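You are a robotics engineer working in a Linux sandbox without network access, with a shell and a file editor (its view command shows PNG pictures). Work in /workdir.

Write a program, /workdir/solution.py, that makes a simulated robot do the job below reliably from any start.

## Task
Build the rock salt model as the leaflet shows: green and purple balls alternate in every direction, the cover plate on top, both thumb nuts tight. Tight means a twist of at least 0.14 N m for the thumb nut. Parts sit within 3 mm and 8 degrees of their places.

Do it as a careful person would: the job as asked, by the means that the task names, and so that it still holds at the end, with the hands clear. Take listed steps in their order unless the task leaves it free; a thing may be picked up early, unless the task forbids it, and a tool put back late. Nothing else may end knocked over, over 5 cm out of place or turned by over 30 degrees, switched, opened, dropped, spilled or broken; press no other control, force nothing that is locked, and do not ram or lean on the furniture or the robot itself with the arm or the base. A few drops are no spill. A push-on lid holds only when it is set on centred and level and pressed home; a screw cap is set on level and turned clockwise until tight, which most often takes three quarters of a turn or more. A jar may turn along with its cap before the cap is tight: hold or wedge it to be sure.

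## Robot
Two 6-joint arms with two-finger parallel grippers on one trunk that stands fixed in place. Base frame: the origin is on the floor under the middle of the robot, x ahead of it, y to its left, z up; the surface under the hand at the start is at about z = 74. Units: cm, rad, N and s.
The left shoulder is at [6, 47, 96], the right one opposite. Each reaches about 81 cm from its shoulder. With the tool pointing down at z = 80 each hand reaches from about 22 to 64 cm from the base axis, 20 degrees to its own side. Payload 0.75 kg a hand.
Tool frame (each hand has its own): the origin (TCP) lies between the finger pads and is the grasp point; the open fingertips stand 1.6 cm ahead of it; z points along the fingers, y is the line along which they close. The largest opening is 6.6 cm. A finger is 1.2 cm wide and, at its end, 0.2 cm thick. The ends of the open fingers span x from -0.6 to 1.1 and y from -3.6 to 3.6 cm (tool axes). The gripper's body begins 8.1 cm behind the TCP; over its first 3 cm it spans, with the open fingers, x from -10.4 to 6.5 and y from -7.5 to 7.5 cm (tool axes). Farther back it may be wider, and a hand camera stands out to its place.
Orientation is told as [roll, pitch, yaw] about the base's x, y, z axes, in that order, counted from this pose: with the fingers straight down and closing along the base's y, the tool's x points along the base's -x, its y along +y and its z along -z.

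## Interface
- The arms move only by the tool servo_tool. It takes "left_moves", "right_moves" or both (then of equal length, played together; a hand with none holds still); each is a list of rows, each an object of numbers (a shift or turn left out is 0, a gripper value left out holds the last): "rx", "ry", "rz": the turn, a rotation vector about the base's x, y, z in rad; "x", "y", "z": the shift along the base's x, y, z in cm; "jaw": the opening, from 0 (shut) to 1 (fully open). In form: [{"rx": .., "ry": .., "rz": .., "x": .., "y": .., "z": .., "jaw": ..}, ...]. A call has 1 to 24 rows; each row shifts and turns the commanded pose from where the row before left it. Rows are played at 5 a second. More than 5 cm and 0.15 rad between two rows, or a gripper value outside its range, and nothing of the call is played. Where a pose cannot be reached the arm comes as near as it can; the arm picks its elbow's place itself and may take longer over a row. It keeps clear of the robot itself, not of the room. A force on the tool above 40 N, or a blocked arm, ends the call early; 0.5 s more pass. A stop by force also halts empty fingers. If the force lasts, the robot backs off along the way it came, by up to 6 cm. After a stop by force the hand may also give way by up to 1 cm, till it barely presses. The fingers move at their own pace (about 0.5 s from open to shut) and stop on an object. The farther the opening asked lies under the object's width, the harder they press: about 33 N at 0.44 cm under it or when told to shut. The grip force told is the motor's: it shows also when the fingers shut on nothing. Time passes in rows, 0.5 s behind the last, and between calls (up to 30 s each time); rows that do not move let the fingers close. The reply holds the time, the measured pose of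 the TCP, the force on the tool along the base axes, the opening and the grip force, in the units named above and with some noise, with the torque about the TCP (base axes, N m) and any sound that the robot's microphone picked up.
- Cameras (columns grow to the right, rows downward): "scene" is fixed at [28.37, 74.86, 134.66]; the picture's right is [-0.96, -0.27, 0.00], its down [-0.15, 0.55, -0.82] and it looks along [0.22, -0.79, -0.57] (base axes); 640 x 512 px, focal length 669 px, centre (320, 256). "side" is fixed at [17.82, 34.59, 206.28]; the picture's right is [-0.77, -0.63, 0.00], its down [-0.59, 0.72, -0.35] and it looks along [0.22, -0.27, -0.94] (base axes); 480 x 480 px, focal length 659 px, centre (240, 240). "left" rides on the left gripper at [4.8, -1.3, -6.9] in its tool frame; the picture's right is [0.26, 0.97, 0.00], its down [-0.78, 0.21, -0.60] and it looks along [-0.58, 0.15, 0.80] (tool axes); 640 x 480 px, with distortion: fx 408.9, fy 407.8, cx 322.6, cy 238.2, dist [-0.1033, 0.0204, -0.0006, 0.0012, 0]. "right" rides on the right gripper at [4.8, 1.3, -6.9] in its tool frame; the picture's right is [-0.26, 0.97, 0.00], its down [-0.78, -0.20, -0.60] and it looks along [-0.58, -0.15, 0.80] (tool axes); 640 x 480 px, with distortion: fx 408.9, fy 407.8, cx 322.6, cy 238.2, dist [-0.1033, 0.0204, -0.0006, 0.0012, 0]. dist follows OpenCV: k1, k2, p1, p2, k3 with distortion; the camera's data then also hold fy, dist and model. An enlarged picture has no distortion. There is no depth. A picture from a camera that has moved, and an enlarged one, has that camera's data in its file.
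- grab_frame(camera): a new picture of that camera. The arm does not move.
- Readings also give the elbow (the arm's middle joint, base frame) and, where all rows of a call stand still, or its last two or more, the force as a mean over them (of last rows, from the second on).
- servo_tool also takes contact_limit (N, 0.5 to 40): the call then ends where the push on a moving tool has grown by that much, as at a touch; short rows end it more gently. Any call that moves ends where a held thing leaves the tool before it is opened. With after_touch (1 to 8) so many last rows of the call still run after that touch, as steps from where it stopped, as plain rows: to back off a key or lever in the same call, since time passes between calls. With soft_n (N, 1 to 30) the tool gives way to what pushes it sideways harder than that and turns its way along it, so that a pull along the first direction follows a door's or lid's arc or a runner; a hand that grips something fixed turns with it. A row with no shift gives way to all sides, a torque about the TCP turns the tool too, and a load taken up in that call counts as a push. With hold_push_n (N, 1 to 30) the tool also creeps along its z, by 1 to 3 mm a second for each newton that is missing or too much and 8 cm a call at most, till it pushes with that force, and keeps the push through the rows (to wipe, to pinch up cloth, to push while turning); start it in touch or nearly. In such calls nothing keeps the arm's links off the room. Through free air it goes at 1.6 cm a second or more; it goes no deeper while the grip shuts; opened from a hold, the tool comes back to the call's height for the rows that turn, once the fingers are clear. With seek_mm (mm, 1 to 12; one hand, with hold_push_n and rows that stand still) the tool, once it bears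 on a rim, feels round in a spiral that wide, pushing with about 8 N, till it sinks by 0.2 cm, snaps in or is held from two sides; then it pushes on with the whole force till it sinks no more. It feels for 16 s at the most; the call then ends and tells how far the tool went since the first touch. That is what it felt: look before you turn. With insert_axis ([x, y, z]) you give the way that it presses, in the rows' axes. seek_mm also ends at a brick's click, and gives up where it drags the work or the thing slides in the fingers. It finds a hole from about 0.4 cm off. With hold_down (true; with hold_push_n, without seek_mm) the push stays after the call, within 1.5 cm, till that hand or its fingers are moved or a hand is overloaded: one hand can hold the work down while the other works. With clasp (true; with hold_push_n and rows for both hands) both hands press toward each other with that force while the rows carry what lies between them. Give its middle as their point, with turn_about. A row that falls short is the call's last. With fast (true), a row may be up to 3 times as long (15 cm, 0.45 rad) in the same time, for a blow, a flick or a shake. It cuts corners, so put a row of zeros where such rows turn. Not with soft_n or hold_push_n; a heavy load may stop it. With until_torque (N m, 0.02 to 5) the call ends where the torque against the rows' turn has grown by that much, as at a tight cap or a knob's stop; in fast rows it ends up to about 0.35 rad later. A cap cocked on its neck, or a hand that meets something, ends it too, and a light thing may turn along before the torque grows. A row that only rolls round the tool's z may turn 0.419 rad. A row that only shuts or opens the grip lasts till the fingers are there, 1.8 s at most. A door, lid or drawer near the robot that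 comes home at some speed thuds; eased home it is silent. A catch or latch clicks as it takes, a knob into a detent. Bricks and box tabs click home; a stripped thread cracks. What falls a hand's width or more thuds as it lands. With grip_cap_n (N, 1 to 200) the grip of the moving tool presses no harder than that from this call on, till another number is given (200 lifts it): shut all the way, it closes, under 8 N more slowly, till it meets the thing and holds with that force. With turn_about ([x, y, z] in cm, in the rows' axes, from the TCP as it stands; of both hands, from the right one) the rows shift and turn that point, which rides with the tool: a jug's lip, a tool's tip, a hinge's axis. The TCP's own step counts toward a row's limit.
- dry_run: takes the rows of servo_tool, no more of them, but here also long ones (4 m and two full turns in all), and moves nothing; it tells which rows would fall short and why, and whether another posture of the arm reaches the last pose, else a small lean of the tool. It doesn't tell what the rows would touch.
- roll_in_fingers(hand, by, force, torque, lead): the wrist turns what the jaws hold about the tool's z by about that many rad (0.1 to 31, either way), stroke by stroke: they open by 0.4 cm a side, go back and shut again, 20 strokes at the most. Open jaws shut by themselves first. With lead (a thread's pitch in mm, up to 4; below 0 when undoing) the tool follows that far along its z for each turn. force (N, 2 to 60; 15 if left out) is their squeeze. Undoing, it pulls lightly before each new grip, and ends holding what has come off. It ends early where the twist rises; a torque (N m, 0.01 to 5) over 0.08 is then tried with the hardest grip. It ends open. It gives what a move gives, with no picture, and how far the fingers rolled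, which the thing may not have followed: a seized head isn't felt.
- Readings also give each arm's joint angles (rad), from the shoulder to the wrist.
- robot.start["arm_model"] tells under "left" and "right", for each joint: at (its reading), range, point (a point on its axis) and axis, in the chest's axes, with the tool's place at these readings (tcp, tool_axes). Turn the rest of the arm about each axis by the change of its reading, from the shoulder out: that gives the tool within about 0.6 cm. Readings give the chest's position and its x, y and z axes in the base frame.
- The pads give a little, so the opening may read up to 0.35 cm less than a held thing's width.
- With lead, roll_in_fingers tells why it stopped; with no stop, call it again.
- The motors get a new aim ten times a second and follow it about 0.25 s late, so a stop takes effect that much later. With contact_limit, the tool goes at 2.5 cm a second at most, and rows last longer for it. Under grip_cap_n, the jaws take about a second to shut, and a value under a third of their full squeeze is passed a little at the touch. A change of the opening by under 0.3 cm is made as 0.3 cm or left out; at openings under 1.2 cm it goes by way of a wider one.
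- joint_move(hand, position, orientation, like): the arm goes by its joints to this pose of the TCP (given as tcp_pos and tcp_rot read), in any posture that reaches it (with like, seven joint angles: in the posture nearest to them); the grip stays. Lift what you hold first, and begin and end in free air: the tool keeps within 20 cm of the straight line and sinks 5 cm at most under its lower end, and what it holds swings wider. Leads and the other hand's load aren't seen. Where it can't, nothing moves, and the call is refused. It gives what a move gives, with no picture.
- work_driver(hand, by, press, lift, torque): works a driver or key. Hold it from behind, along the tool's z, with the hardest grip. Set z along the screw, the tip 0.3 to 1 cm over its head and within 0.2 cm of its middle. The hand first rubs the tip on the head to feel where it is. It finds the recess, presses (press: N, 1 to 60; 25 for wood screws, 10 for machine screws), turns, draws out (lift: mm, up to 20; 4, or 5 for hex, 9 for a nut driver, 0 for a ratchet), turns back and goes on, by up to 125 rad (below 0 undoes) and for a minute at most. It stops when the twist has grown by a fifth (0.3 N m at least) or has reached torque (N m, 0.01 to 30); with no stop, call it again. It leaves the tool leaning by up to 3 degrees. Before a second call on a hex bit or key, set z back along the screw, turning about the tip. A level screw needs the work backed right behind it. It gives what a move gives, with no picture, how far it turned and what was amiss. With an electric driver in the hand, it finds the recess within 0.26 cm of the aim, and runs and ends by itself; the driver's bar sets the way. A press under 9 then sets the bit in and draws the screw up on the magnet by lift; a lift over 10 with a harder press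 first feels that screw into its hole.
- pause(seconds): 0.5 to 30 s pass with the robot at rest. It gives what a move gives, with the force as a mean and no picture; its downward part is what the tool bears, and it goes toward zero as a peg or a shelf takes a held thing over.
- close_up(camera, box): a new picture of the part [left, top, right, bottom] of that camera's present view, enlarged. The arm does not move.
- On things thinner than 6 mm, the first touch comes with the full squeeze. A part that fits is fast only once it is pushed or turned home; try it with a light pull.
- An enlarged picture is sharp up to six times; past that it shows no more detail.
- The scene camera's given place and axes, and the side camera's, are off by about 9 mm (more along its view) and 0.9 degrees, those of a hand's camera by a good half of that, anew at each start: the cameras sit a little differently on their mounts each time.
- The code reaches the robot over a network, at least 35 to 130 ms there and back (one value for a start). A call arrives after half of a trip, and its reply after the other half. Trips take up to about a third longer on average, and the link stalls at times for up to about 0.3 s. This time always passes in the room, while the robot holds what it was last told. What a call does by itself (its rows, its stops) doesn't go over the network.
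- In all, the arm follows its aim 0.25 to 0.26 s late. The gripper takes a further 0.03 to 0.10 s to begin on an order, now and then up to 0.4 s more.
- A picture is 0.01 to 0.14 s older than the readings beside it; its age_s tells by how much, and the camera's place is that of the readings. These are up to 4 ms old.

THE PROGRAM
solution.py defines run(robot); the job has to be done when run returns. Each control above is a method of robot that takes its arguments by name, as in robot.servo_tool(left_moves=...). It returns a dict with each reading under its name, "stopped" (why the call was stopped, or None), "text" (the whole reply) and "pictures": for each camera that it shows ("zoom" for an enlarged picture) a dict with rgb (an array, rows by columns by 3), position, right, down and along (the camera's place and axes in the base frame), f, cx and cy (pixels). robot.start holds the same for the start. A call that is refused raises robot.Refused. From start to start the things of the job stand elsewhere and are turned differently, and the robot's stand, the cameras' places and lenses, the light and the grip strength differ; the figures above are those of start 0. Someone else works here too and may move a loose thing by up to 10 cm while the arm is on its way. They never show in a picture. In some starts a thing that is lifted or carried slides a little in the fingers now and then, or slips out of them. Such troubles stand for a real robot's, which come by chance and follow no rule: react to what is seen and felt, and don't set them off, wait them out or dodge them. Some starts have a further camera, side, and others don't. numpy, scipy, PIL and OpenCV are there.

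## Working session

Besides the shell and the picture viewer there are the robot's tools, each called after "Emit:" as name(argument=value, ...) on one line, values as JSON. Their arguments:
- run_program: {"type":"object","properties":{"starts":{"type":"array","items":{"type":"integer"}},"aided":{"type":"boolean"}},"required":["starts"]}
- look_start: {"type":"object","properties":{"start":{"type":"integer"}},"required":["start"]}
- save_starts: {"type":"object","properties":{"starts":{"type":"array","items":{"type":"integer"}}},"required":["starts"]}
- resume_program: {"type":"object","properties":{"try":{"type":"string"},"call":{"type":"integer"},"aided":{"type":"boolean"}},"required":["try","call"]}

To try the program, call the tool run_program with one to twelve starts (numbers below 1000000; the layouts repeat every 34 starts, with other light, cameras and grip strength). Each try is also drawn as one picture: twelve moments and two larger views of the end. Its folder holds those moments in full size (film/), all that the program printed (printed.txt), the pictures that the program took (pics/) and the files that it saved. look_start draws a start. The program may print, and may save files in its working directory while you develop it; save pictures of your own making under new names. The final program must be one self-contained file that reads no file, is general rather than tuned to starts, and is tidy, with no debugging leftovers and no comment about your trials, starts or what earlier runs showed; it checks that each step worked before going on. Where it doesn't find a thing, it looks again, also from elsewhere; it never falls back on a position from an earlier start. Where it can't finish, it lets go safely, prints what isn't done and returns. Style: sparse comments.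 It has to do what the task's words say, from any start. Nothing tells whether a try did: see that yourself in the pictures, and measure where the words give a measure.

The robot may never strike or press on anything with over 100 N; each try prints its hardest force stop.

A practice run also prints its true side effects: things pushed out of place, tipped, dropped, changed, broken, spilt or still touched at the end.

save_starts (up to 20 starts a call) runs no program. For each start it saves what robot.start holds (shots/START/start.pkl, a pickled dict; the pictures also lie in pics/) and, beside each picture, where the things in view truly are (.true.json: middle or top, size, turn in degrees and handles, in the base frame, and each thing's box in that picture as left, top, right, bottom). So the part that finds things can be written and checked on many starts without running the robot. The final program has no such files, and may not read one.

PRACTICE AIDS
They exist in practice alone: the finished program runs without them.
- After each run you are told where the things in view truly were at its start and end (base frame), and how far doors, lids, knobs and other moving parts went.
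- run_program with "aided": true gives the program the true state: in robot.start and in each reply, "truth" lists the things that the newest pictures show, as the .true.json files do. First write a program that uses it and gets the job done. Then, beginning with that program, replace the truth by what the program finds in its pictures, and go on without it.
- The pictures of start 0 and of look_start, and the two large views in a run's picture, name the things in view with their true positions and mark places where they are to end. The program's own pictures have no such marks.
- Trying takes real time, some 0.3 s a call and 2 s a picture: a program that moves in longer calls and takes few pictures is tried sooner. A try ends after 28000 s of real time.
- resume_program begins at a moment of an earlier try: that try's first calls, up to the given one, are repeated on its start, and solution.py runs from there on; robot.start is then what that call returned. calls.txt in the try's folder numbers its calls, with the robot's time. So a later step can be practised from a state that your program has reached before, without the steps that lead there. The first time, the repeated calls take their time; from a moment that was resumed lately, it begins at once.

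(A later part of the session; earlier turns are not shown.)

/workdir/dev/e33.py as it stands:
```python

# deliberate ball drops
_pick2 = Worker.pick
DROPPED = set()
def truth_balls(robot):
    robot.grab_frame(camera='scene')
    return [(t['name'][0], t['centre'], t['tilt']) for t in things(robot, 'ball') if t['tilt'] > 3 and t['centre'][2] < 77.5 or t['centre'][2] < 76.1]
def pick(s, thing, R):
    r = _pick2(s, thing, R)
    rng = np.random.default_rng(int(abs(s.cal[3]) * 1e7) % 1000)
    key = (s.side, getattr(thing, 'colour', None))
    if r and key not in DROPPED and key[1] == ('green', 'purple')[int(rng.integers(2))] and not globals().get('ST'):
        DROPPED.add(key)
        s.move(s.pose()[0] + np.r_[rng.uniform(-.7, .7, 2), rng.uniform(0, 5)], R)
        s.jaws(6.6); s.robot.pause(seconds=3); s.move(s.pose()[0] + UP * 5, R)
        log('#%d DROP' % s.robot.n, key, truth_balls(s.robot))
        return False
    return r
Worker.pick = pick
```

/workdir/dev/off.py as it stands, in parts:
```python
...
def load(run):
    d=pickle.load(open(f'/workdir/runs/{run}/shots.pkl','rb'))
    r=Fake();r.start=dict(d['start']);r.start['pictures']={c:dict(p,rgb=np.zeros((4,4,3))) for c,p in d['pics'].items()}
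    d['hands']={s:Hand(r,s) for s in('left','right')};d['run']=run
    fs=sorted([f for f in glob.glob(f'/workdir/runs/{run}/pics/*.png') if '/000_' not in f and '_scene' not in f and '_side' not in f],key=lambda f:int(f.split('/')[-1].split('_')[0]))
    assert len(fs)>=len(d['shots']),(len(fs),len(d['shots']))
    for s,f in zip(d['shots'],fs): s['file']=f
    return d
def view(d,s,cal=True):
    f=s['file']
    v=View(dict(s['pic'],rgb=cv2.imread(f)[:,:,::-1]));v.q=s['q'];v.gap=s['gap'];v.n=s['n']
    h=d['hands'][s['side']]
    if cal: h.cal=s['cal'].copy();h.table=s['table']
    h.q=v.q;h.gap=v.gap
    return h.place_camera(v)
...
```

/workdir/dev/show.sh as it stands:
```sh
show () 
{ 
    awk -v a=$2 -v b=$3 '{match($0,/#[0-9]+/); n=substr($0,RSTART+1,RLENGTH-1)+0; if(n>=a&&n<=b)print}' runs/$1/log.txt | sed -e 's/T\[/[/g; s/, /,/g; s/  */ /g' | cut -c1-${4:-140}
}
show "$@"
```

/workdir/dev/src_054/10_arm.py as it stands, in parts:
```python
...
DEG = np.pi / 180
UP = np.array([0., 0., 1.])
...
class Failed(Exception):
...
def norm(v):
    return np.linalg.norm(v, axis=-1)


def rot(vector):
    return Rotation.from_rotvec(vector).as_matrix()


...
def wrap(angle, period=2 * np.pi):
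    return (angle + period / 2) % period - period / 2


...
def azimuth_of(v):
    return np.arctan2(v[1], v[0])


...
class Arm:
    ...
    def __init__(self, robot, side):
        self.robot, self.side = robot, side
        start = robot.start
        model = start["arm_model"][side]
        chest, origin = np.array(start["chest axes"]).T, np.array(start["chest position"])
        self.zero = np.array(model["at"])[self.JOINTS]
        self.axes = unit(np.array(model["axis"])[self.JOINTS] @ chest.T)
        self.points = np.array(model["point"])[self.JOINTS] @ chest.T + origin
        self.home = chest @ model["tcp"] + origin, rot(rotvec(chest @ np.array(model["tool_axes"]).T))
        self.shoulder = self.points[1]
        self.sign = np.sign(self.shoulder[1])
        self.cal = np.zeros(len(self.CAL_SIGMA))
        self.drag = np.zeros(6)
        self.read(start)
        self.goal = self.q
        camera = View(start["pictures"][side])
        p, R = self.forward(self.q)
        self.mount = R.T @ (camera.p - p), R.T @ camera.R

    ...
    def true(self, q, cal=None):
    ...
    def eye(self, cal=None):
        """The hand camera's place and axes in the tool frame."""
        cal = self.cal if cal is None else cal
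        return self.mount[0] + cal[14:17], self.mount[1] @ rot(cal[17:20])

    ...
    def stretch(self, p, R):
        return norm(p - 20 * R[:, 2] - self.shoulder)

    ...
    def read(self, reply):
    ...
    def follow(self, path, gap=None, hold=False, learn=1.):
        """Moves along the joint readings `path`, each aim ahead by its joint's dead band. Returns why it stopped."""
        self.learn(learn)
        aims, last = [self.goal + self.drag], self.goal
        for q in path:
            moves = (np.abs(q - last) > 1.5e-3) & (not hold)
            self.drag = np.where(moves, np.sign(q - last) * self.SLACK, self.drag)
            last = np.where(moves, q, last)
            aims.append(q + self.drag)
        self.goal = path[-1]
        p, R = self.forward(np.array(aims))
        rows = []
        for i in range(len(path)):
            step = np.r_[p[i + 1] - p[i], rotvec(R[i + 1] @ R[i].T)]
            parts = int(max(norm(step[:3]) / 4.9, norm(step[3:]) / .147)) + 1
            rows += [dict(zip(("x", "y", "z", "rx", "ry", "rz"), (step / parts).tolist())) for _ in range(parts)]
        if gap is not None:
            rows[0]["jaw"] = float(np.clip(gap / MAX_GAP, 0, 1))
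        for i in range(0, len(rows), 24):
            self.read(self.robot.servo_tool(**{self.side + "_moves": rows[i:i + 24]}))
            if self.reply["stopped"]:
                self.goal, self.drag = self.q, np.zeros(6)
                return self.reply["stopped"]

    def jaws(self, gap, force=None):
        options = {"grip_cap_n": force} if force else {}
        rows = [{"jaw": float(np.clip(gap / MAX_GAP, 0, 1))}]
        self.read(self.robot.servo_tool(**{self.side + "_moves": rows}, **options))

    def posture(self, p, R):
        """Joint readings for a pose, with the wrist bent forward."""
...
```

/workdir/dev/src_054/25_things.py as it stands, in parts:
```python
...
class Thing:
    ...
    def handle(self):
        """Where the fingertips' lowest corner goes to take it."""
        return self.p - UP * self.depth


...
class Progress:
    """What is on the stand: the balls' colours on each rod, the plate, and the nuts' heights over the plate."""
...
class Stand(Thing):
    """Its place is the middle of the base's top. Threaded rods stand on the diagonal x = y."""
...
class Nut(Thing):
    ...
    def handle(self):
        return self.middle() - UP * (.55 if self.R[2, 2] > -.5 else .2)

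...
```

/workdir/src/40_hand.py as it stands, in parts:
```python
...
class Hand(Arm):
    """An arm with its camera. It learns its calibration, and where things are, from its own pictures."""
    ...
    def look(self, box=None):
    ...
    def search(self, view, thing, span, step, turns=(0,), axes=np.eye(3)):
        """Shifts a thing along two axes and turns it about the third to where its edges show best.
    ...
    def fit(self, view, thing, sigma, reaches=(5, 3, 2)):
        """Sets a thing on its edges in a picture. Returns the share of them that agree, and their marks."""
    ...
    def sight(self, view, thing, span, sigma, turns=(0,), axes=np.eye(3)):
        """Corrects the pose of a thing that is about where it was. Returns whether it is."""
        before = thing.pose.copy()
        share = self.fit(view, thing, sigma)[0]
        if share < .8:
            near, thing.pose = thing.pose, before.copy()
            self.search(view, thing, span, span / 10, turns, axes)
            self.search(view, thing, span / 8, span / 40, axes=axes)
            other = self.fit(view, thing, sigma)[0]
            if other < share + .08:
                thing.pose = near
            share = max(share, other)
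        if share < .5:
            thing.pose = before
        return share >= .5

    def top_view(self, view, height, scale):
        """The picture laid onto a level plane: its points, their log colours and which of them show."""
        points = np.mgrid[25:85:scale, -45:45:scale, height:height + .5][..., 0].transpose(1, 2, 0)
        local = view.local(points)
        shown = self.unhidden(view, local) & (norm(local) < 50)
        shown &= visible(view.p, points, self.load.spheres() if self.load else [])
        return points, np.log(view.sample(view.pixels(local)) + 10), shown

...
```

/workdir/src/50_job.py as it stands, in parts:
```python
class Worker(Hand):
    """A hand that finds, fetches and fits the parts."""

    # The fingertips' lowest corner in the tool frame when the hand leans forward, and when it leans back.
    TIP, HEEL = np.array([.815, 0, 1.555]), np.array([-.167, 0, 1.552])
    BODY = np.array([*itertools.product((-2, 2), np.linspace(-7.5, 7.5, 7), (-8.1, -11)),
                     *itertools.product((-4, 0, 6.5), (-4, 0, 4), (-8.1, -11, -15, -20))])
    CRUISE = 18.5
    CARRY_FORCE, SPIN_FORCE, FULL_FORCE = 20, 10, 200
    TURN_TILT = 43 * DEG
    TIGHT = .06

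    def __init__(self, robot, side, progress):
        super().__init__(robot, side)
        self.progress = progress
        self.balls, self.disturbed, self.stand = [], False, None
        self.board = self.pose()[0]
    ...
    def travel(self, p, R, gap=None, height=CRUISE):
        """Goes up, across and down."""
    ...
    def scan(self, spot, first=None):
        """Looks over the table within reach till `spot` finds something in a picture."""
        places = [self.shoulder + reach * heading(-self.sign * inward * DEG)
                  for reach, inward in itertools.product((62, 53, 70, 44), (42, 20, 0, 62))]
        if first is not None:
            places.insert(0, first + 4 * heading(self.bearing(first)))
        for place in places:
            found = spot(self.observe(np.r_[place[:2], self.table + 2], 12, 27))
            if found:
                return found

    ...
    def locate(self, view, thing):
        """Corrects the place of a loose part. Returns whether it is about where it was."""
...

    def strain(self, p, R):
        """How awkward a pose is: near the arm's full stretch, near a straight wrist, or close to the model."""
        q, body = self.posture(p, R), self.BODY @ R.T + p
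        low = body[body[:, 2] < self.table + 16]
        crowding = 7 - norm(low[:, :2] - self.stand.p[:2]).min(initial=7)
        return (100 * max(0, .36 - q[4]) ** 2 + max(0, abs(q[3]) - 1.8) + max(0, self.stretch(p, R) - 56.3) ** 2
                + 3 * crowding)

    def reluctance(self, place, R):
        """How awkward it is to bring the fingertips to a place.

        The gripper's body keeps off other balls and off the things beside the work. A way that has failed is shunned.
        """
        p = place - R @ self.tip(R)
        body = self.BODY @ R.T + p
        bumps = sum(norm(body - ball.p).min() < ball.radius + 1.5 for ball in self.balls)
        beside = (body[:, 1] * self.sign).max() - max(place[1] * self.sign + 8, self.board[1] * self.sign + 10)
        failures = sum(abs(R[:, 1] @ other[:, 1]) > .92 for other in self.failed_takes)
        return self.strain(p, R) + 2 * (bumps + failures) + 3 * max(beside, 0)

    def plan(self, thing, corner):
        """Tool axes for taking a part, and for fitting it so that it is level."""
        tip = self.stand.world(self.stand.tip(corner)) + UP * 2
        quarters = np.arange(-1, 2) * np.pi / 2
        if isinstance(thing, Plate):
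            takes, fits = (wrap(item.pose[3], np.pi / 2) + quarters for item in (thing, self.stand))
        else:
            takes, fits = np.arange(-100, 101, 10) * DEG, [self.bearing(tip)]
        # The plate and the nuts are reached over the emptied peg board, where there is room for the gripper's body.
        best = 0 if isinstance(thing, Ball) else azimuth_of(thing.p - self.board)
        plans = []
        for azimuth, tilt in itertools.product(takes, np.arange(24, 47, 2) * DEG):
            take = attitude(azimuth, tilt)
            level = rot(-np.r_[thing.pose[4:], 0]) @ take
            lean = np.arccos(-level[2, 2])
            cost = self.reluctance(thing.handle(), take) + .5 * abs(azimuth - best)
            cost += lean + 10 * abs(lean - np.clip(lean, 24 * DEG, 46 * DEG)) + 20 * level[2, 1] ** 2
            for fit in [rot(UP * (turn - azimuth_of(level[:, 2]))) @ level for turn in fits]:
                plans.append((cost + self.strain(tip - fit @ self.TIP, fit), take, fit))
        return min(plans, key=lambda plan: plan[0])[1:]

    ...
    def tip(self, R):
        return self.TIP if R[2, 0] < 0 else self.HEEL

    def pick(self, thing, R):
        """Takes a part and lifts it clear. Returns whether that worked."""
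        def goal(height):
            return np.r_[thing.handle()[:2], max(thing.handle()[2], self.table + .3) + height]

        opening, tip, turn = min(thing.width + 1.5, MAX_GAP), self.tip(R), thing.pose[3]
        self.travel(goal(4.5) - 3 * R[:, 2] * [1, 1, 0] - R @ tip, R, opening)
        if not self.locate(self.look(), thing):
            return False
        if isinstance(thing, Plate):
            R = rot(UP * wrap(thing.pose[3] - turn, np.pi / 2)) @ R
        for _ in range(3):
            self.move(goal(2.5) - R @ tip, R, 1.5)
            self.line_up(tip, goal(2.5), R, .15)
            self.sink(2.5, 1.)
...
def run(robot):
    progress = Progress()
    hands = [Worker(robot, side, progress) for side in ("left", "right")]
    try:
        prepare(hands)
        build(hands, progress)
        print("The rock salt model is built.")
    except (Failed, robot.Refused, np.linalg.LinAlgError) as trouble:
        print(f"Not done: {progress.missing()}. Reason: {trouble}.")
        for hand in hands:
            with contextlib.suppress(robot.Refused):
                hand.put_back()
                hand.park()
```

View /workdir/dev/t.png

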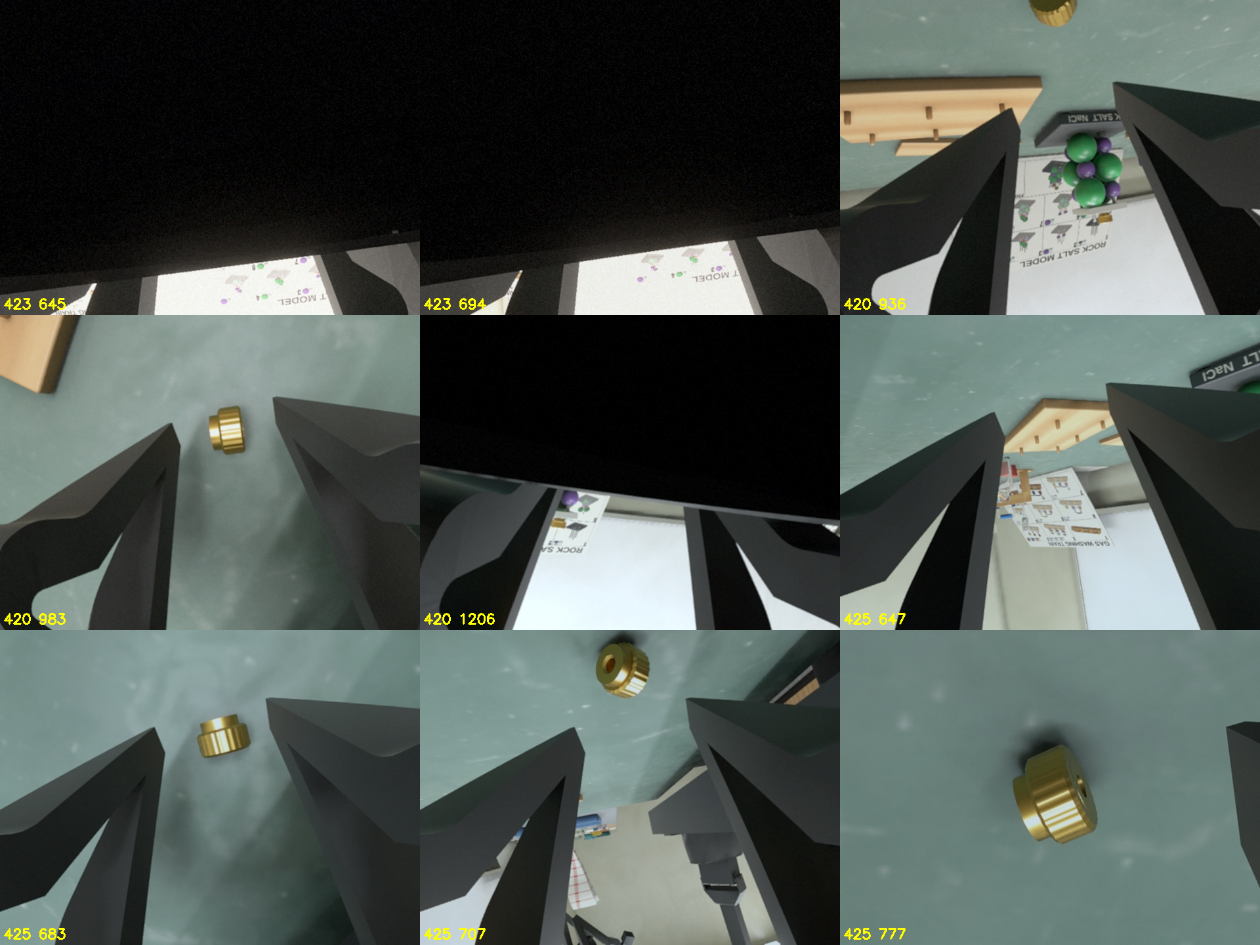

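```bash
cd /workdir; bash dev/show.sh 053_start420 645 664 150; bash dev/show.sh 053_start420 780 818 150; for d in runs/048_*; do n=$(awk '/CHECK r add_plate/{f=1} /CHECK . add_nut/{f=0} f&&/sight_load/{n++} END{print n}' $d/log.txt); if [ $n -gt 9 ]; then echo $d; awk '/CHECK r add_plate/{f=1} /CHECK . add_nut/{f=0} f' $d/log.txt | sed -e 's/T\[/[/g; s/, /,/g; s/  */ /g; s/sight_load True grip//; s/gap 5.[0-9]*//' | cut -c1-120; fi; done
```

```text
 #645 l thread True
 #647 l sight_stand True q 0.72 [51.99 0.9 75.7 0.01]
 #647 l confirm True
#648 CHECK r add_plate ()
#648 r scan 
 #652 r plan plate (0,0) [ 58.33 -15.21 76.35] (-18,45) (90,45)
 #654 r sight_stand True q 0.67 [51.75 1.78 75.64 0.08]
 #657 r locate True [ 58.3 -15.21 76.34] [57.9,-16.1,76.0] y-109 t0
 #662 r locate True [ 58.34 -15.18 76.34] [57.9,-16.1,76.0] y-109 t0
 #664 r pick True (-18,45) gap 5.51
#786 r scan 
 #790 r plan plate (0,0) [ 58.07 -15.24 76.33] (-18,46) (4,45)
 #792 r sight_stand True q 0.76 [51.68 1.86 75.65 0.01]
 #794 r locate True [ 58.07 -15.2 76.32] [57.7,-16.1,76.0] y-109 t0
 #799 r locate True [ 58.1 -15.18 76.33] [57.7,-16.1,76.0] y-109 t0
 #801 r pick True (-18,46) gap 5.51
 #803 r sight_load True grip [ 0.01 -0. 0.95] lean [-0.18 0.1 ] q 1.00 gap 5.51 at [-3.7 0.02 15.54] [47.8,1.0,90.8] y-90 t0
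 #809 r sight_load True grip [0.01 0. 0.95] lean [ 0.2 -0.16] q 0.98 gap 5.51 at [-0.06 -0.02 13.26] [51.4,1.0,88.5] y-90 t0
 #811 r sight_load True grip [-0. 0. 0.97] lean [ 0.05 -0.48] q 0.90 gap 5.51 at [-0.02 0.01 12.01] [51.4,1.0,87.2] y-90 t0
 #814 r thread True
 #816 r sight_stand True q 0.91 [51.6 1.84 75.71 0.01]
#816 r scan 
runs/048_start213
#344 CHECK r add_plate ()
#344 r scan 
 #350 r plan cover plate (0,0) [ 60.91 -17.66 76.61] (-5,45) (90,45)
 #352 r sight_stand True q 0.75 [51.14 1.33 75.86 0.01]
 #355 r locate True [ 60.91 -17.6 76.67] [61.3,-18.1,76.0] y-96 t0
 #360 r locate True [ 60.94 -17.61 76.67] [61.3,-18.1,76.0] y-96 t0
 #362 r pick True [-0.02 -0.08 0.09] 
 #365 r  [ 0.3 -0.01 0.97] lean [-0.26 2.71] q 0.99  at [ 0.29 -3.94 15.63] [51.8,-3.1,90.9] y0 t3
 #370 r  [ 0.64 -0.01 1.3 ] lean [-0.42 0.16] q 1.00  at [ 0.08 0.13 12.87] [51.6,1.0,88.2] y0 t0
 #374 r  [ 0.64 -0.01 1.3 ] lean [ 0.2 -0.53] q 0.99  at [ 0.13 0.04 13.54] [51.7,0.9,88.8] y0 t1
 #377 r  [ 0.64 -0.01 1.3 ] lean [-0.1 -0.2] q 0.99  at [ 0.12 -0.01 13.45] [51.7,0.9,88.8] y0 t0
 #379 r  [ 0.63 -0.01 1.3 ] lean [-0.77 -0.57] q 0.99  at [ 0.3 0.28 12.85] [51.8,1.2,88.2] y0 t1
 #390 r  [ 0.63 -0.01 1.3 ] lean [-0.17 0.01] q 1.00  at [ 0.02 -0.05 13.27] [51.6,0.8,88.6] y0 t0
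 #392 r  [ 0.62 -0.01 1.3 ] lean [-0.53 -0.36] q 0.99  at [ 0.23 0.2 12.85] [51.7,1.1,88.2] y0 t0
 #397 r  [ 0.63 -0.01 1.29] lean [0.06 0.01] q 0.97  at [ 0.14 -0.11 13.56] [51.7,0.8,88.9] y0 t0
 #403 r  [ 0.63 -0.01 1.3 ] lean [-0.1 -0.18] q 0.98  at [ 0.05 -0.03 13.38] [51.6,0.9,88.7] y0 t0
 #405 r  [ 0.62 -0.01 1.3 ] lean [ 0. -0.24] q 0.93  at [-0.07 0.05 11.77] [51.5,0.9,87.1] y0 t0
 #408 r thread (True,array([-0.08, 0.05,-1.08]))
 #410 r sight_stand True q 0.91 [51.03 1.31 75.87 0.01]
runs/048_start222
#333 CHECK r add_plate ()
#333 r scan 
 #337 r plan cover plate (0,0) [ 65.87 -18.1 76.63] (-2,45) (90,45)
 #339 r sight_stand True q 0.68 [50.32 1.89 75.79 -0.02]
 #342 r locate True [ 65.81 -18.05 76.54] [66.7,-19.1,76.0] y-93 t0
 #347 r locate True [ 65.87 -18.07 76.59] [66.7,-19.1,76.0] y-93 t0
 #349 r pick True [-0.1 0.09 0.13] 
 #352 r  [-0.41 0. 1.96] lean [-10.38 3.89] q 0.77  at [ 0.44 -2.57 16.27] [51.7,-2.7,91.3] y-1 t4
 #357 r  [-0.48 -0. 2.07] lean [0.08 0.08] q 0.84  at [-0.03 0.1 13.49] [51.4,0.0,88.3] y-1 t9
 #359 r  [-0.13 -0. 2.63] lean [-1.57 0.52] q 0.91  at [ 0.06 0.67 12.74] [51.5,0.3,88.2] y-1 t1
 #368 r  [-0.08 0. 2.6 ] lean [ 0.04 -0.17] q 0.93  at [-0.02 -0.02 13.35] [51.4,-0.4,88.8] y-1 t3
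 #370 r  [-0.12 -0. 2.69] lean [ 0.99 -0.12] q 0.91  at [-0.01 0.18 12.8 ] [51.4,-0.3,88.2] y-1 t4
 #375 r  [-0.08 0. 2.61] lean [0.21 0.16] q 0.93  at [-0.08 -0.19 13.53] [51.4,-0.5,88.9] y0 t3
 #377 r  [-0.08 0. 2.61] lean [ 1.33 -0.11] q 0.91  at [ 0.01 -0. 12.8 ] [51.4,-0.3,88.2] y0 t4
 #385 r  [-0.12 0. 2.67] lean [ 0.04 -0.09] q 0.93  at [ 0. 0.24 13.36] [51.4,-0.2,88.8] y0 t3
 #387 r  [-0.09 0. 2.62] lean [ 0.99 -0.01] q 0.93  at [ 0.05 0.28 12.84] [51.5,-0.1,88.2] y0 t4
 #393 r  [-0.09 0. 2.62] lean [0.18 0.07] q 0.93  at [-0.1 -0.2 13.37] [51.3,-0.6,88.8] y0 t3
 #395 r  [-0.12 0. 2.68] lean [ 1.21 -0.07] q 0.93  at [-0. 0.04 12.81] [51.4,-0.4,88.2] y0 t4
 #402 r  [-0.15 0. 2.73] lean [0.18 0.06] q 0.93  at [-0.01 0.31 13.46] [51.5,-0.2,88.8] y0 t3
 #404 r  [-0.16 0. 2.73] lean [ 1.1 -0.21] q 0.92  at [-0.01 0.49 12.86] [51.4,0.0,88.2] y0 t4
 #405 r thread (False,array([-0. , 0.49, 0.01]))
#411 r scan 
 #415 r plan cover plate (0,0) [ 65.85 -18.08 76.59] (-1,45) (88,45)
 #417 r sight_stand True q 0.73 [50.27 2. 75.77 -0.06]
 #420 r locate True [ 65.86 -18. 76.57] [66.7,-19.0,76.0] y-92 t0
 #425 r locate True [ 65.92 -18. 76.54] [66.7,-19.0,76.0] y-92 t0
 #427 r pick True [-0.07 -0.1 0.15] 
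 #430 r  [0.42 0. 1.94] lean [-14.81 3.07] q 0.99  at [ 0.17 -3.47 15.56] [51.3,-2.8,91.7] y-4 t3
 #434 r  [ 0.4 -0. 1.97] lean [0.55 0.49] q 1.00  at [-0.02 -0.02 13.43] [51.3,0.5,89.5] y-4 t17
 #436 r  [ 0.41 -0. 1.94] lean [1.23 0.07] q 0.98  at [-0.05 0.1 12.66] [51.3,0.7,88.7] y-4 t17
 #438 r  [ 0.03 -0. 1.17] lean [6.39 0.07] q 0.99  at [ 0.02 -0.25 13.03] [51.3,0.8,88.4] y-4 t9
 #443 r  [-0.02 -0. 1.13] lean [ 0.86 -0.21] q 1.00  at [ 0.02 0.03 13.61] [51.4,1.1,88.9] y-5 t3
 #445 r  [-0.72 0.06 1.7 ] lean [ 4.78 -0.74] q 0.56  at [-0. 1.02 13.1 ] [51.4,1.2,88.2] y-5 t1
 #450 r  [-0.42 0.06 1.13] lean [-0.49 0.42] q 0.94  at [-0.06 -0.78 13.57] [51.3,0.0,88.6] y-5 t5
 #453 r  [-0.3 0.06 0.95] lean [0.3 0.22] q 0.99  at [ 0.02 -0.31 13.33] [51.4,0.7,88.3] y-6 t4
 #456 r  [-0.3 0.06 0.95] lean [ 0.32 -0.13] q 1.00  at [-0.01 -0.17 13.4 ] [51.4,0.8,88.4] y-5 t4
 #458 r  [-0.31 0.06 0.91] lean [ 1.79 -0.53] q 0.99  at [-0.08 0.18 13.08] [51.4,1.2,88.1] y-5 t3
 #466 r  [-0.34 0.06 0.89] lean [ 0.35 -0.05] q 1.00  at [-0.03 0.12 13.57] [51.4,1.2,88.5] y-5 t5
 #468 r  [-0.4 0.06 0.81] lean [ 2.09 -0.38] q 0.98  at [ 0. 0.24 13.1 ] [51.4,1.3,88.0] y-5 t6
 #474 r  [-0.27 0.06 0.6 ] lean [0.44 0.23] q 0.99  at [-0.03 -0.43 13.6 ] [51.4,0.9,88.5] y-4 t8
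 #484 r  [-0.28 0.07 0.62] lean [0.1 0.18] q 1.00  at [-0.16 -0.12 13.33] [51.3,1.2,88.2] y-4 t8
 #491 r  [-0.3 0.07 0.65] lean [-0.15 -0.19] q 1.00  at [-0.09 -0.1 13.44] [51.4,1.1,88.3] y-4 t8
 #498 r  [-0.33 0.07 0.7 ] lean [0.34 0.15] q 1.00  at [-0.04 -0.12 13.55] [51.4,1.0,88.4] y-5 t7
 #500 r  [-1.08 0.07 1.52] lean [ 2.04 -0.35] q 0.95  at [-0.09 1.2 13.16] [51.4,1.3,87.9] y-5 t8
 #511 r  [-0.88 0.07 2.28] lean [-3.15 -0.07] q 0.94  at [ 0.16 0.64 12.79] [51.5,0.2,88.2] y-5 t1
 #515 r  [-0.87 0.07 2.28] lean [ 0.09 -0.2 ] q 0.91  at [ 0.01 0.3 13.45] [51.4,-0.1,88.8] y-4 t2
 #517 r  [-0.87 0.07 2.28] lean [ 1.28 -0.44] q 0.91  at [ 0.03 0.46 12.92] [51.4,0.0,88.2] y-4 t4
 #518 r thread (False,array([0.05,0.46,0.07]))
#525 r scan 
 #529 r plan cover plate (0,0) [ 65.91 -18.19 76.6 ] (-1,43) (86,43)
 #531 r sight_stand True q 0.81 [50.4 1.86 75.74 0.01]
 #534 r locate True [ 65.92 -18.13 76.49] [66.8,-19.1,76.0] y-93 t0
 #539 r locate True [ 65.96 -18.15 76.54] [66.8,-19.1,76.0] y-93 t0
 #541 r pick True [-0.15 0.06 -0.05] 
 #544 r  [ 0.03 -0.01 0.92] lean [0.46 2.81] q 0.99  at [ 0.55 -3.77 16.42] [52.0,-2.8,91.6] y0 t3
 #553 r  [ 0.04 -0.01 0.91] lean [0.26 0.07] q 0.99  at [-0.06 0.05 13.38] [51.4,1.0,88.6] y0 t1
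 #555 r  [ 0.04 -0.01 0.89] lean [ 0.46 -0.11] q 0.93  at [-0.08 0.03 11.95] [51.4,1.0,87.2] y0 t1
 #558 r thread (True,array([-0.08, 0.03,-0.9 ]))
 #560 r sight_stand True q 0.95 [50.43 1.84 75.88 0.01]
```

```bash
cd /workdir; python3 - <<'EOF'
f='src/40_hand.py'; s=open(f).read()
old=s[s.index("        before = thing.pose.copy()\n        share = self.fit(view, thing, sigma)[0]\n        if share < .8:"):s.index("    def top_view(")]
new='''        before = thing.pose.copy()
        share, pose = self.fit(view, thing, sigma)[0], thing.pose
        for options in [(0,)] + [turns] * (len(turns) > 1):
            if share < .8:
                thing.pose = before.copy()
                self.search(view, thing, span, span / 10, options, axes)
                self.search(view, thing, span / 8, span / 40, axes=axes)
                other = self.fit(view, thing, sigma)[0]
                if other >= share + .08 or share < .5 <= other:
                    share, pose = other, thing.pose
        thing.pose = pose if share >= .5 else before
        return share >= .5

'''
s=s.replace(old,new); open(f,'w').write(s)
open('dev/old_sight.py','w').write("def old_sight(self, view, thing, span, sigma, turns=(0,), axes=np.eye(3)):\n"+old)
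EOF
cat > dev/q23.py <<'EOF'
exec(open('/workdir/dev/off.py').read())
exec(open('/workdir/dev/old_sight.py').read())
import os
new_sight=Hand.sight
_fit=Hand.fit
for f in sorted(glob.glob('/workdir/runs/0[45]*/shots.pkl')):
    run=f.split('/')[-2]
    if run<'048': continue
    try: d=load(run)
    except Exception as e: continue
    st=[(n,pickle.loads(x)) for n,x in d.get('states',{}).items()]
    st=[(n,x) for n,x in st if x['name']=='add_plate']
    if not st: continue
    n0,x=st[0]
    ss=[s for s in d['shots'] if s['n']>n0 and s['side']=='right']
    s=next((s for s in ss if s['tag'] in('','add_plate') and d['hands']['right'].true(s['q'],s['cal'])[0][:2]@[0,1]>-4 and d['hands']['right'].true(s['q'],s['cal'])[0][2]<91.5),None)
    if s is None: print(run,'none'); continue
    v=view(d,s); h=d['hands']['right']
    pr=Progress(); pr.__dict__.update(x['progress'])
    tr=[t for s2 in d['shots'] if n0-30<s2['n']<=s['n'] for t in (s2['truth']['things'] if isinstance(s2['truth'],dict) else s2['truth']) if 'stand' in t['name']]
    R=h.pose()[1]; out=[]
    for fn in(old_sight,new_sight):
        stand=Stand(np.zeros(3),0,pr); stand.pose=x['hands']['right']['stand'].copy()
        ok=fn(h,v,stand,.6,[.2,.05,.02,1e-4],np.arange(-4,5,2)*DEG)
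        q=h.fit(v,Stand(stand.p,stand.pose[3],pr),[1e-3]*4,(2,))[0]
        out.append('%d q%.2f %s %5.1f'%(ok,q,stand.p-x['hands']['right']['stand'][:3],(stand.pose[3]-x['hands']['right']['stand'][3])/DEG))
    print(run[-3:],'az%4d'%(azimuth_of(R[:,2])/DEG),'prior %4.1f'%(wrap(x['hands']['right']['stand'][3],np.pi/2)/DEG),'T',wrap(tr[-1]['yaw'],90) if tr else None,'|',out[0],'|',out[1] if out[1]!=out[0] else '=')
EOF
python3 dev/q23.py
```

```text
202 az  89 prior -1.3 T 0.0 | 1 q0.80 [0.06 0.06 0.02]   0.2 | =
205 az  90 prior -0.6 T 0.0 | 1 q0.65 [ 0.02  0.04 -0.01]  -0.5 | =
207 az  89 prior -1.4 T 0.0 | 1 q0.74 [-0.02  0.02  0.05]   0.4 | =
209 az  90 prior -1.6 T 0.0 | 1 q0.76 [-0.04 -0.07  0.11]   0.2 | =
211 az  92 prior  0.9 T 0.0 | 1 q0.79 [0.02 0.03 0.02]   0.4 | =
213 az  91 prior  0.5 T 0.0 | 1 q0.83 [ 0.06 -0.03 -0.01]   0.1 | =
216 az  91 prior  0.4 T 0.0 | 1 q0.68 [0.05 0.2  0.08]  -0.3 | =
219 az  91 prior  0.5 T 0.0 | 1 q0.81 [-0.04  0.01 -0.01]  -0.3 | =
222 az  91 prior  0.4 T 0.0 | 1 q0.73 [-0.03 -0.   -0.04]   0.2 | =
225 az  90 prior -0.6 T 0.0 | 1 q0.67 [-0.04 -0.03 -0.06]  -0.4 | =
228 az  90 prior -0.5 T 0.0 | 1 q0.76 [-0.01 -0.02  0.05]   0.4 | =
231 az  92 prior  0.4 T 0.0 | 1 q0.54 [0.07 0.09 0.01]   0.4 | =
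205 az  90 prior -0.8 T 0.0 | 1 q0.92 [-0.03  0.02  0.06]   0.3 | =
222 az  91 prior  0.8 T 0.0 | 1 q0.76 [-0.06 -0.02 -0.06]  -0.3 | =
302 az  89 prior -1.4 T 0.0 | 1 q0.74 [-0.08 -0.03  0.02]   0.2 | =
305 az  91 prior  0.5 T 0.0 | 1 q0.76 [-0.06 -0.07 -0.01]  -0.5 | =
308 az  91 prior -0.1 T 0.0 | 1 q0.93 [-0.04  0.02  0.03]   0.2 | =
311 az  90 prior -1.5 T 0.0 | 1 q0.73 [ 0.03  0.04 -0.06]  -0.1 | =
314 az  92 prior  0.8 T 0.0 | 1 q0.68 [-0.02 -0.04  0.03]  -0.1 | =
317 az  91 prior  0.9 T 0.0 | 1 q0.89 [-0.07 -0.11  0.05]   0.3 | =
320 az  91 prior -0.7 T 0.0 | 1 q0.70 [-0.   -0.03  0.03]  -0.1 | =
323 az  91 prior -0.0 T 0.0 | 1 q0.71 [-0.01  0.01  0.02]  -0.1 | =
326 az  90 prior -1.0 T 0.0 | 1 q0.73 [-0.04 -0.07  0.  ]   0.2 | =
329 az  91 prior  0.2 T 0.0 | 1 q0.81 [-0.01  0.01  0.03]  -0.6 | =
302 az  90 prior -1.4 T 0.0 | 1 q0.77 [0.02 0.01 0.  ]   0.2 | =
305 az  91 prior  0.1 T 0.0 | 1 q0.74 [-0.03 -0.03  0.06]  -0.1 | =
311 az  90 prior -1.4 T 0.0 | 1 q0.68 [0.07 0.06 0.02]   0.1 | =
314 az  91 prior  0.3 T 0.0 | 1 q0.71 [-0.03 -0.03  0.02]   0.3 | =
320 az  92 prior  0.0 T 0.0 | 1 q0.61 [ 0.   -0.11 -0.03]  -0.4 | =
323 az  90 prior  0.0 T 0.0 | 1 q0.68 [-0.05 -0.08  0.  ]  -0.0 | =
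326 az  90 prior -1.2 T 0.0 | 1 q0.80 [-0.09 -0.14 -0.06]   0.3 | =
400 az  91 prior -0.0 T 0.0 | 1 q0.88 [-0.1  -0.18  0.04]   0.3 | =
401 az  92 prior  0.4 T 0.0 | 1 q0.71 [-0.01  0.06  0.01]  -0.1 | =
402 az  91 prior  0.4 T 0.0 | 1 q0.48 [-0.04 -0.02  0.03]  -0.4 | =
403 az  92 prior  0.7 T 0.0 | 1 q0.79 [-0.01 -0.04  0.03]   0.2 | =
404 az  90 prior -1.4 T 0.0 | 1 q0.81 [-0.02  0.03  0.03]   0.2 | =
405 az  91 prior -0.5 T 0.0 | 1 q0.85 [ 0.02  0.04 -0.01]  -0.2 | =
406 az  91 prior -0.8 T 0.0 | 1 q0.80 [0.1  0.07 0.01]   0.0 | =
408 az  91 prior  0.7 T 0.0 | 1 q0.83 [ 0.02  0.12 -0.03]  -0.3 | =
409 az  91 prior -0.8 T 0.0 | 1 q0.79 [-0.06  0.03  0.03]   0.1 | =
410 az  91 prior  0.1 T 0.0 | 1 q0.69 [-0.01  0.12  0.  ]  -0.1 | =
411 az  90 prior -1.3 T 0.0 | 1 q0.68 [-0.    0.05  0.07]   0.5 | =
418 az  91 prior -0.5 T 0.0 | 1 q0.74 [-0.07 -0.05  0.01]  -0.0 | =
419 az  92 prior  1.0 T 0.0 | 1 q0.76 [-0.02 -0.02  0.08]   0.2 | =
420 az  91 prior  0.5 T 0.0 | 1 q0.67 [ 0.03 -0.09  0.04]   4.2 | 1 q0.67 [-0.1  -0.09  0.1 ]   0.4
424 az  93 prior  2.0 T 0.0 | 1 q0.61 [ 0.01 -0.07  0.03]  -0.1 | =
425 az  91 prior -0.2 T 0.0 | 1 q0.86 [-0.04 -0.04 -0.01]  -0.2 | =
```

```bash
cd /workdir; cat dev/q14.py; python3 - <<'EOF'
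f='src/50_job.py'; s=open(f).read()
old=s[s.index("    def strain(self, p, R):"):s.index("    def reluctance(")]
new='''    def crowding(self, p, R):
        """How far the gripper's body comes into the room kept round the model and before the robot's platform."""
        body = self.BODY @ R.T + p
        to_model = norm((body - self.stand.p)[body[:, 2] < self.table + 16, :2]).min(initial=7)
        return 7 - to_model + self.PLATFORM - body[body[:, 2] < self.table + 10, 0].min(initial=self.PLATFORM)

    def strain(self, p, R):
        """How awkward a pose is: near a straight wrist, near the arm's full stretch, or crowded."""
        q = self.posture(p, R)
        return (100 * max(0, .36 - q[4]) ** 2 + max(0, abs(q[3]) - 1.8) + max(0, self.stretch(p, R) - 56.3) ** 2
                + 3 * self.crowding(p, R))

'''
s=s.replace(old,new)
s=s.replace("    CRUISE = 18.5\n","    CRUISE, PLATFORM = 18.5, 18.5\n")
old=s[s.index("        self.travel(goal(4.5) - 3 * R[:, 2] * [1, 1, 0] - R @ tip, R, opening)"):s.index("        if isinstance(thing, Plate):\n            R = rot(UP * wrap(thing.pose[3] - turn")]
new='''        lookout = goal(4.5) - 3 * R[:, 2] * [1, 1, 0] - R @ tip
        if max(self.crowding(p, R) for p in (lookout, goal(0) - R @ tip)) > 1.5 or self.travel(lookout, R, opening):
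            self.failed_takes.append(R)
            return False
        if not self.locate(self.look(), thing):
            return False
'''
s=s.replace(old,new)
s=s.replace("""            with contextlib.suppress(robot.Refused):
""","""            with contextlib.suppress(Failed, robot.Refused):
""")
open(f,'w').write(s)
f='src/10_arm.py'; s=open(f).read()
s=s.replace("""                self.goal, self.drag = self.q, np.zeros(6)
                return self.reply["stopped"]
""","""                self.goal, self.drag = self.q, np.zeros(6)
                self.knocks += "force" in self.reply["stopped"]
                if self.knocks > 2:
                    self.knocks = 0
                    raise Failed(f"the {self.side} arm keeps running into something")
                return self.reply["stopped"]
""").replace("""        self.drag = np.zeros(6)
        self.read(start)""","""        self.drag, self.knocks = np.zeros(6), 0
        self.read(start)""")
open(f,'w').write(s)
EOF
cat runs/0[45]*/log.txt | grep STOP | sed -e 's/^ *#[0-9]* //; s/[0-9]\+/N/g' | sort | uniq -c | sort -rn | cut -c1-220
```

```text
# plans of the normal flow, now against run 051
exec(open('/workdir/dev/off.py').read())
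import re
num=lambda t:np.array([float(x) for x in re.findall(r'-?\d+\.?\d*(?:e-?\d+)?',t)])
for run in sys.argv[1:]:
    d=pickle.load(open(f'runs/{run}/shots.pkl','rb'))
    r=Fake();r.start=dict(d['start']);r.start['pictures']={c:dict(p,rgb=np.zeros((4,4,3))) for c,p in d['pics'].items()}
    st=None;out=[]
    for l in open(f'runs/{run}/log.txt'):
        m=re.match(r'#(\d+) CHECK',l)
        if m: st=pickle.loads(d['states'][int(m[1])])
        m=re.match(r'\s*#(\d+) (.) plan (\w+) (\(.*?\)) (\[.*?\]) (\(.*?\)) (\(.*?\))',l)
        if not m: continue
        side='left' if m[2]=='l' else 'right'; w=Worker(r,side,Progress()); h=dict(st['hands'][side])
        pose=h.pop('stand'); balls=h.pop('balls'); w.__dict__.update(h); w.stand=Stand(pose[:3],pose[3],w.progress); p=num(m[5])
        w.balls=[Ball(c,q) for c,q in balls if norm(q-p)>1]
        t=Nut(p) if m[3]=='nut' else Plate(p,num(m[6])[0]*DEG) if m[3]=='plate' else Ball(m[3],p)
        a,b=w.plan(t,tuple(num(m[4]).astype(int)))
        new=(round(azimuth_of(a[:,2])/DEG),round(np.arccos(-a[2,2])/DEG)); old=num(m[6])
        if np.abs(old-new).max()>2.5: out.append((m[2],m[3],p[:2].round().tolist(),old.tolist(),new))
    print(run,out)
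     10 STOP stopped in row N (right hand): the force on the tool passed its limit at N N (the readings are from after the stop); the commanded pose is now the measured one
     10 STOP stopped in row N (left hand): the force on the tool passed its limit at N N (the readings are from after the stop); the commanded pose is now the measured one
      7 STOP stopped in row N (right hand): the held thing left the tool; the commanded pose is now the measured one
      2 STOP stopped in row N (right hand): the arm was blocked (hand on something outside); the commanded pose is now the measured one
```

```bash
cd /workdir; grep -B2 -A2 "arm was blocked" runs/0[45]*/log.txt | sed -e 's/T\[/[/g; s/, /,/g; s/  */ /g' | cut -c1-170; sed -i 's/self.knocks += "force" in self.reply\["stopped"\]/self.knocks += "held thing" not in self.reply["stopped"]/' src/10_arm.py
python3 - <<'EOF'
s=open('/workdir/dev/q14.py').read()
s=s.replace("        if np.abs(old-new)","        g=t.handle()-a@w.tip(a); c=max(w.crowding(g,a),w.crowding(g+UP*4.5-3*a[:,2]*[1,1,0],a))\n        if c>0: out.append(('CROWD',m[3],round(c,1)))\n        if np.abs(old-new)")
open('/workdir/dev/q14.py','w').write(s)
EOF
(python3 dev/q14.py $(ls runs | grep -E "^051_start40[0-5]") > /tmp/a & python3 dev/q14.py $(ls runs | grep -E "^051_start(40[6-9]|41)") > /tmp/b; wait); cat /tmp/a /tmp/b | sed 's/np.float64//g'
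```

```text
runs/053_start419/log.txt- #679 r locate True [58.57 1.44 74.05] [58.7,0.3,74.7] y135 t180
runs/053_start419/log.txt- #680 STOP stopped in row 6 (right hand): the force on the tool passed its limit at 40 N (the readings are from after the stop); the commanded p
runs/053_start419/log.txt: #685 STOP stopped in row 3 (right hand): the arm was blocked (hand on something outside); the commanded pose is now the measured one
runs/053_start419/log.txt- #690 r locate True [59.28 1.75 74.04] [59.4,0.7,74.7] y119 t180
runs/053_start419/log.txt- #691 r pick False (52,45) gap 3.59
--
runs/053_start419/log.txt-#727 r roll_over nut
runs/053_start419/log.txt- #729 r locate True [59.08 1.61 74.17] [59.4,0.7,74.7] y119 t180
runs/053_start419/log.txt: #734 STOP stopped in row 4 (right hand): the arm was blocked (hand on something outside); the commanded pose is now the measured one
runs/053_start419/log.txt- #740 r locate True [59.31 1.74 74.01] [59.4,0.7,74.7] y119 t180
runs/053_start419/log.txt- #741 r pick False (52,45) gap 3.59
051_start400 []
051_start401 []
051_start402 []
051_start403 []
051_start404 []
051_start405 []
051_start406 []
051_start407 []
051_start408 []
051_start409 []
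051_start410 [('r', 'purple', [49.0, -28.0], [-29.0, 34.0], (0, 36))]
051_start411 []
```

```bash
cd /workdir; f(){ grep -E "DROP|STOP|roll_over|set_down|pick |locate False|spot_bore|spot_nut|DONE|thread|CHECK|scan" runs/$1/log.txt | sed -e 's/T\[/[/g; s/, /,/g; s/  */ /g; s/array//g; s/the commanded pose is now the measured one//' | cut -c1-120; }; f 053_start422 | grep DROP; f 053_start422 | tail -45; f 053_start421 | grep DROP
```

```text
#69 DROP ('left','purple') [('s',[45.8,26.5,76.6],27)]
#157 DROP ('right','purple') [('s',[48.1,-21.5,76.4],49),('s',[38.0,29.2,75.1],0)]
#685 r scan 
 #690 r spot_bore True [ 47.32 -22.55 76.24] lean 42 to -156 [47.6,-21.4,76.4] y-85 t49
#690 r roll_over ball
 #692 r locate False [ 47.32 -22.55 76.24] [47.6,-21.4,76.4] y-85 t49
 #692 r pick False (0,45) gap 3.87
#692 r scan 
 #697 r spot_bore True [ 47.33 -22.52 76.24] lean 44 to -155 [47.6,-21.4,76.4] y-85 t49
#697 r roll_over ball
 #699 r locate False [ 47.33 -22.52 76.24] [47.6,-21.4,76.4] y-85 t49
 #699 r pick False (0,45) gap 3.87
#699 r scan 
 #704 r spot_bore True [ 47.33 -22.54 76.24] lean 42 to -157 [47.6,-21.4,76.4] y-85 t49
#704 r roll_over ball
 #706 r locate False [ 47.33 -22.54 76.24] [47.6,-21.4,76.4] y-85 t49
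 #706 r pick False (0,45) gap 3.87
#706 r scan 
 #711 r spot_bore True [ 47.33 -22.52 76.24] lean 42 to -154 [47.6,-21.4,76.4] y-85 t49
#711 r roll_over ball
 #713 r locate False [ 47.33 -22.52 76.24] [47.6,-21.4,76.4] y-85 t49
 #713 r pick False (0,45) gap 3.87
#713 r scan 
 #718 r spot_bore True [ 47.3 -22.55 76.24] lean 42 to -156 [47.6,-21.4,76.4] y-85 t49
#718 r roll_over ball
 #720 r locate False [ 47.3 -22.55 76.24] [47.6,-21.4,76.4] y-85 t49
 #720 r pick False (0,45) gap 3.87
#720 r scan 
 #725 r spot_bore True [ 47.35 -22.52 76.24] lean 44 to -155 [47.6,-21.4,76.4] y-85 t49
#725 r roll_over ball
 #727 r locate False [ 47.35 -22.52 76.24] [47.6,-21.4,76.4] y-85 t49
 #727 r pick False (0,45) gap 3.87
#727 r scan 
 #732 r spot_bore True [ 47.35 -22.52 76.24] lean 44 to -155 [47.6,-21.4,76.4] y-85 t49
#732 r roll_over ball
 #734 r locate False [ 47.35 -22.52 76.24] [47.6,-21.4,76.4] y-85 t49
 #734 r pick False (0,45) gap 3.87
#734 r scan 
 #739 r spot_bore True [ 47.34 -22.52 76.24] lean 44 to -155 [47.6,-21.4,76.4] y-85 t49
#739 r roll_over ball
 #741 r locate False [ 47.34 -22.52 76.24] [47.6,-21.4,76.4] y-85 t49
 #741 r pick False (0,45) gap 3.87
#741 r scan 
 #746 r spot_bore True [ 47.3 -22.55 76.24] lean 42 to -154 [47.6,-21.4,76.4] y-85 t49
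#746 r roll_over ball
 #748 r locate False [ 47.3 -22.55 76.24] [47.6,-21.4,76.4] y-85 t49
 #748 r pick False (0,45) gap 3.87
#92 DROP ('right','purple') [('s',[24.7,-31.9,75.2],82)]
#136 DROP ('left','green') [('s',[24.7,-31.9,75.2],82),('c',[22.7,37.0,76.0],138)]
```

```bash
cd /workdir; python3 - <<'EOF'
f='src/50_job.py'; s=open(f).read()
s=s.replace("itertools.product((62, 53, 70, 44), (42, 20, 0, 62))","itertools.product((62, 53, 70, 43, 33), (42, 20, 0, 62))")
s=s.replace("""        failures = sum(abs(R[:, 1] @ other[:, 1]) > .92 for other in self.failed_takes)
""","""        failures = sum(norm(place - at) < 1.5 and abs(R[:, 1] @ axes[:, 1]) > .92 for at, axes in self.failed_takes)
""")
old=s[s.index("        lookout = goal(4.5)"):s.index("        if isinstance(thing, Plate):\n            R = rot(UP * wrap(thing.pose[3] - turn")]
new='''        lookout = goal(4.5) - 3 * R[:, 2] * [1, 1, 0] - R @ tip
        self.failed_takes.append((thing.handle(), R))
        if max(self.crowding(p, R) for p in (lookout, goal(0) - R @ tip)) > 1.5:
            return False
        if self.travel(lookout, R, opening) or not self.locate(self.look(), thing):
            return False
'''
s=s.replace(old,new)
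s=s.replace("""                break
        self.failed_takes.append(R)
        return False
""","""                break
        return False
""")
open(f,'w').write(s)
EOF
sed -n '/def pick/,/def sight_load/p' src/50_job.py; ./build.sh dev/hook.py dev/full.py dev/e33.py dev/e31.py
```

```text
    def pick(self, thing, R):
        """Takes a part and lifts it clear. Returns whether that worked."""
        def goal(height):
            return np.r_[thing.handle()[:2], max(thing.handle()[2], self.table + .3) + height]

        opening, tip, turn = min(thing.width + 1.5, MAX_GAP), self.tip(R), thing.pose[3]
        lookout = goal(4.5) - 3 * R[:, 2] * [1, 1, 0] - R @ tip
        self.failed_takes.append((thing.handle(), R))
        if max(self.crowding(p, R) for p in (lookout, goal(0) - R @ tip)) > 1.5:
            return False
        if self.travel(lookout, R, opening) or not self.locate(self.look(), thing):
            return False
        if isinstance(thing, Plate):
            R = rot(UP * wrap(thing.pose[3] - turn, np.pi / 2)) @ R
        for _ in range(3):
            self.move(goal(2.5) - R @ tip, R, 1.5)
            self.line_up(tip, goal(2.5), R, .15)
            self.sink(2.5, 1.)
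            there = self.locate(self.look(), thing)
            p, axes = self.pose()
            miss = p + axes @ tip - goal(0)
            if there and norm(miss) < .4:
                self.jaws(0, self.CARRY_FORCE)
                self.load, self.origin, self.failed_takes = thing, (p, axes), []
                self.grip = axes.T @ (thing.p - p) * [1, 0, 1], axes.T @ thing.R
                if self.holding():
                    self.move(p + UP * 3, R, 1.2)
                return self.holding()
            self.move(p + UP * 2.5, R, 1.5)
            if not there or miss[2] > .7:
                break
        return False

    def sight_load(self, view):
built 1788 lines
```

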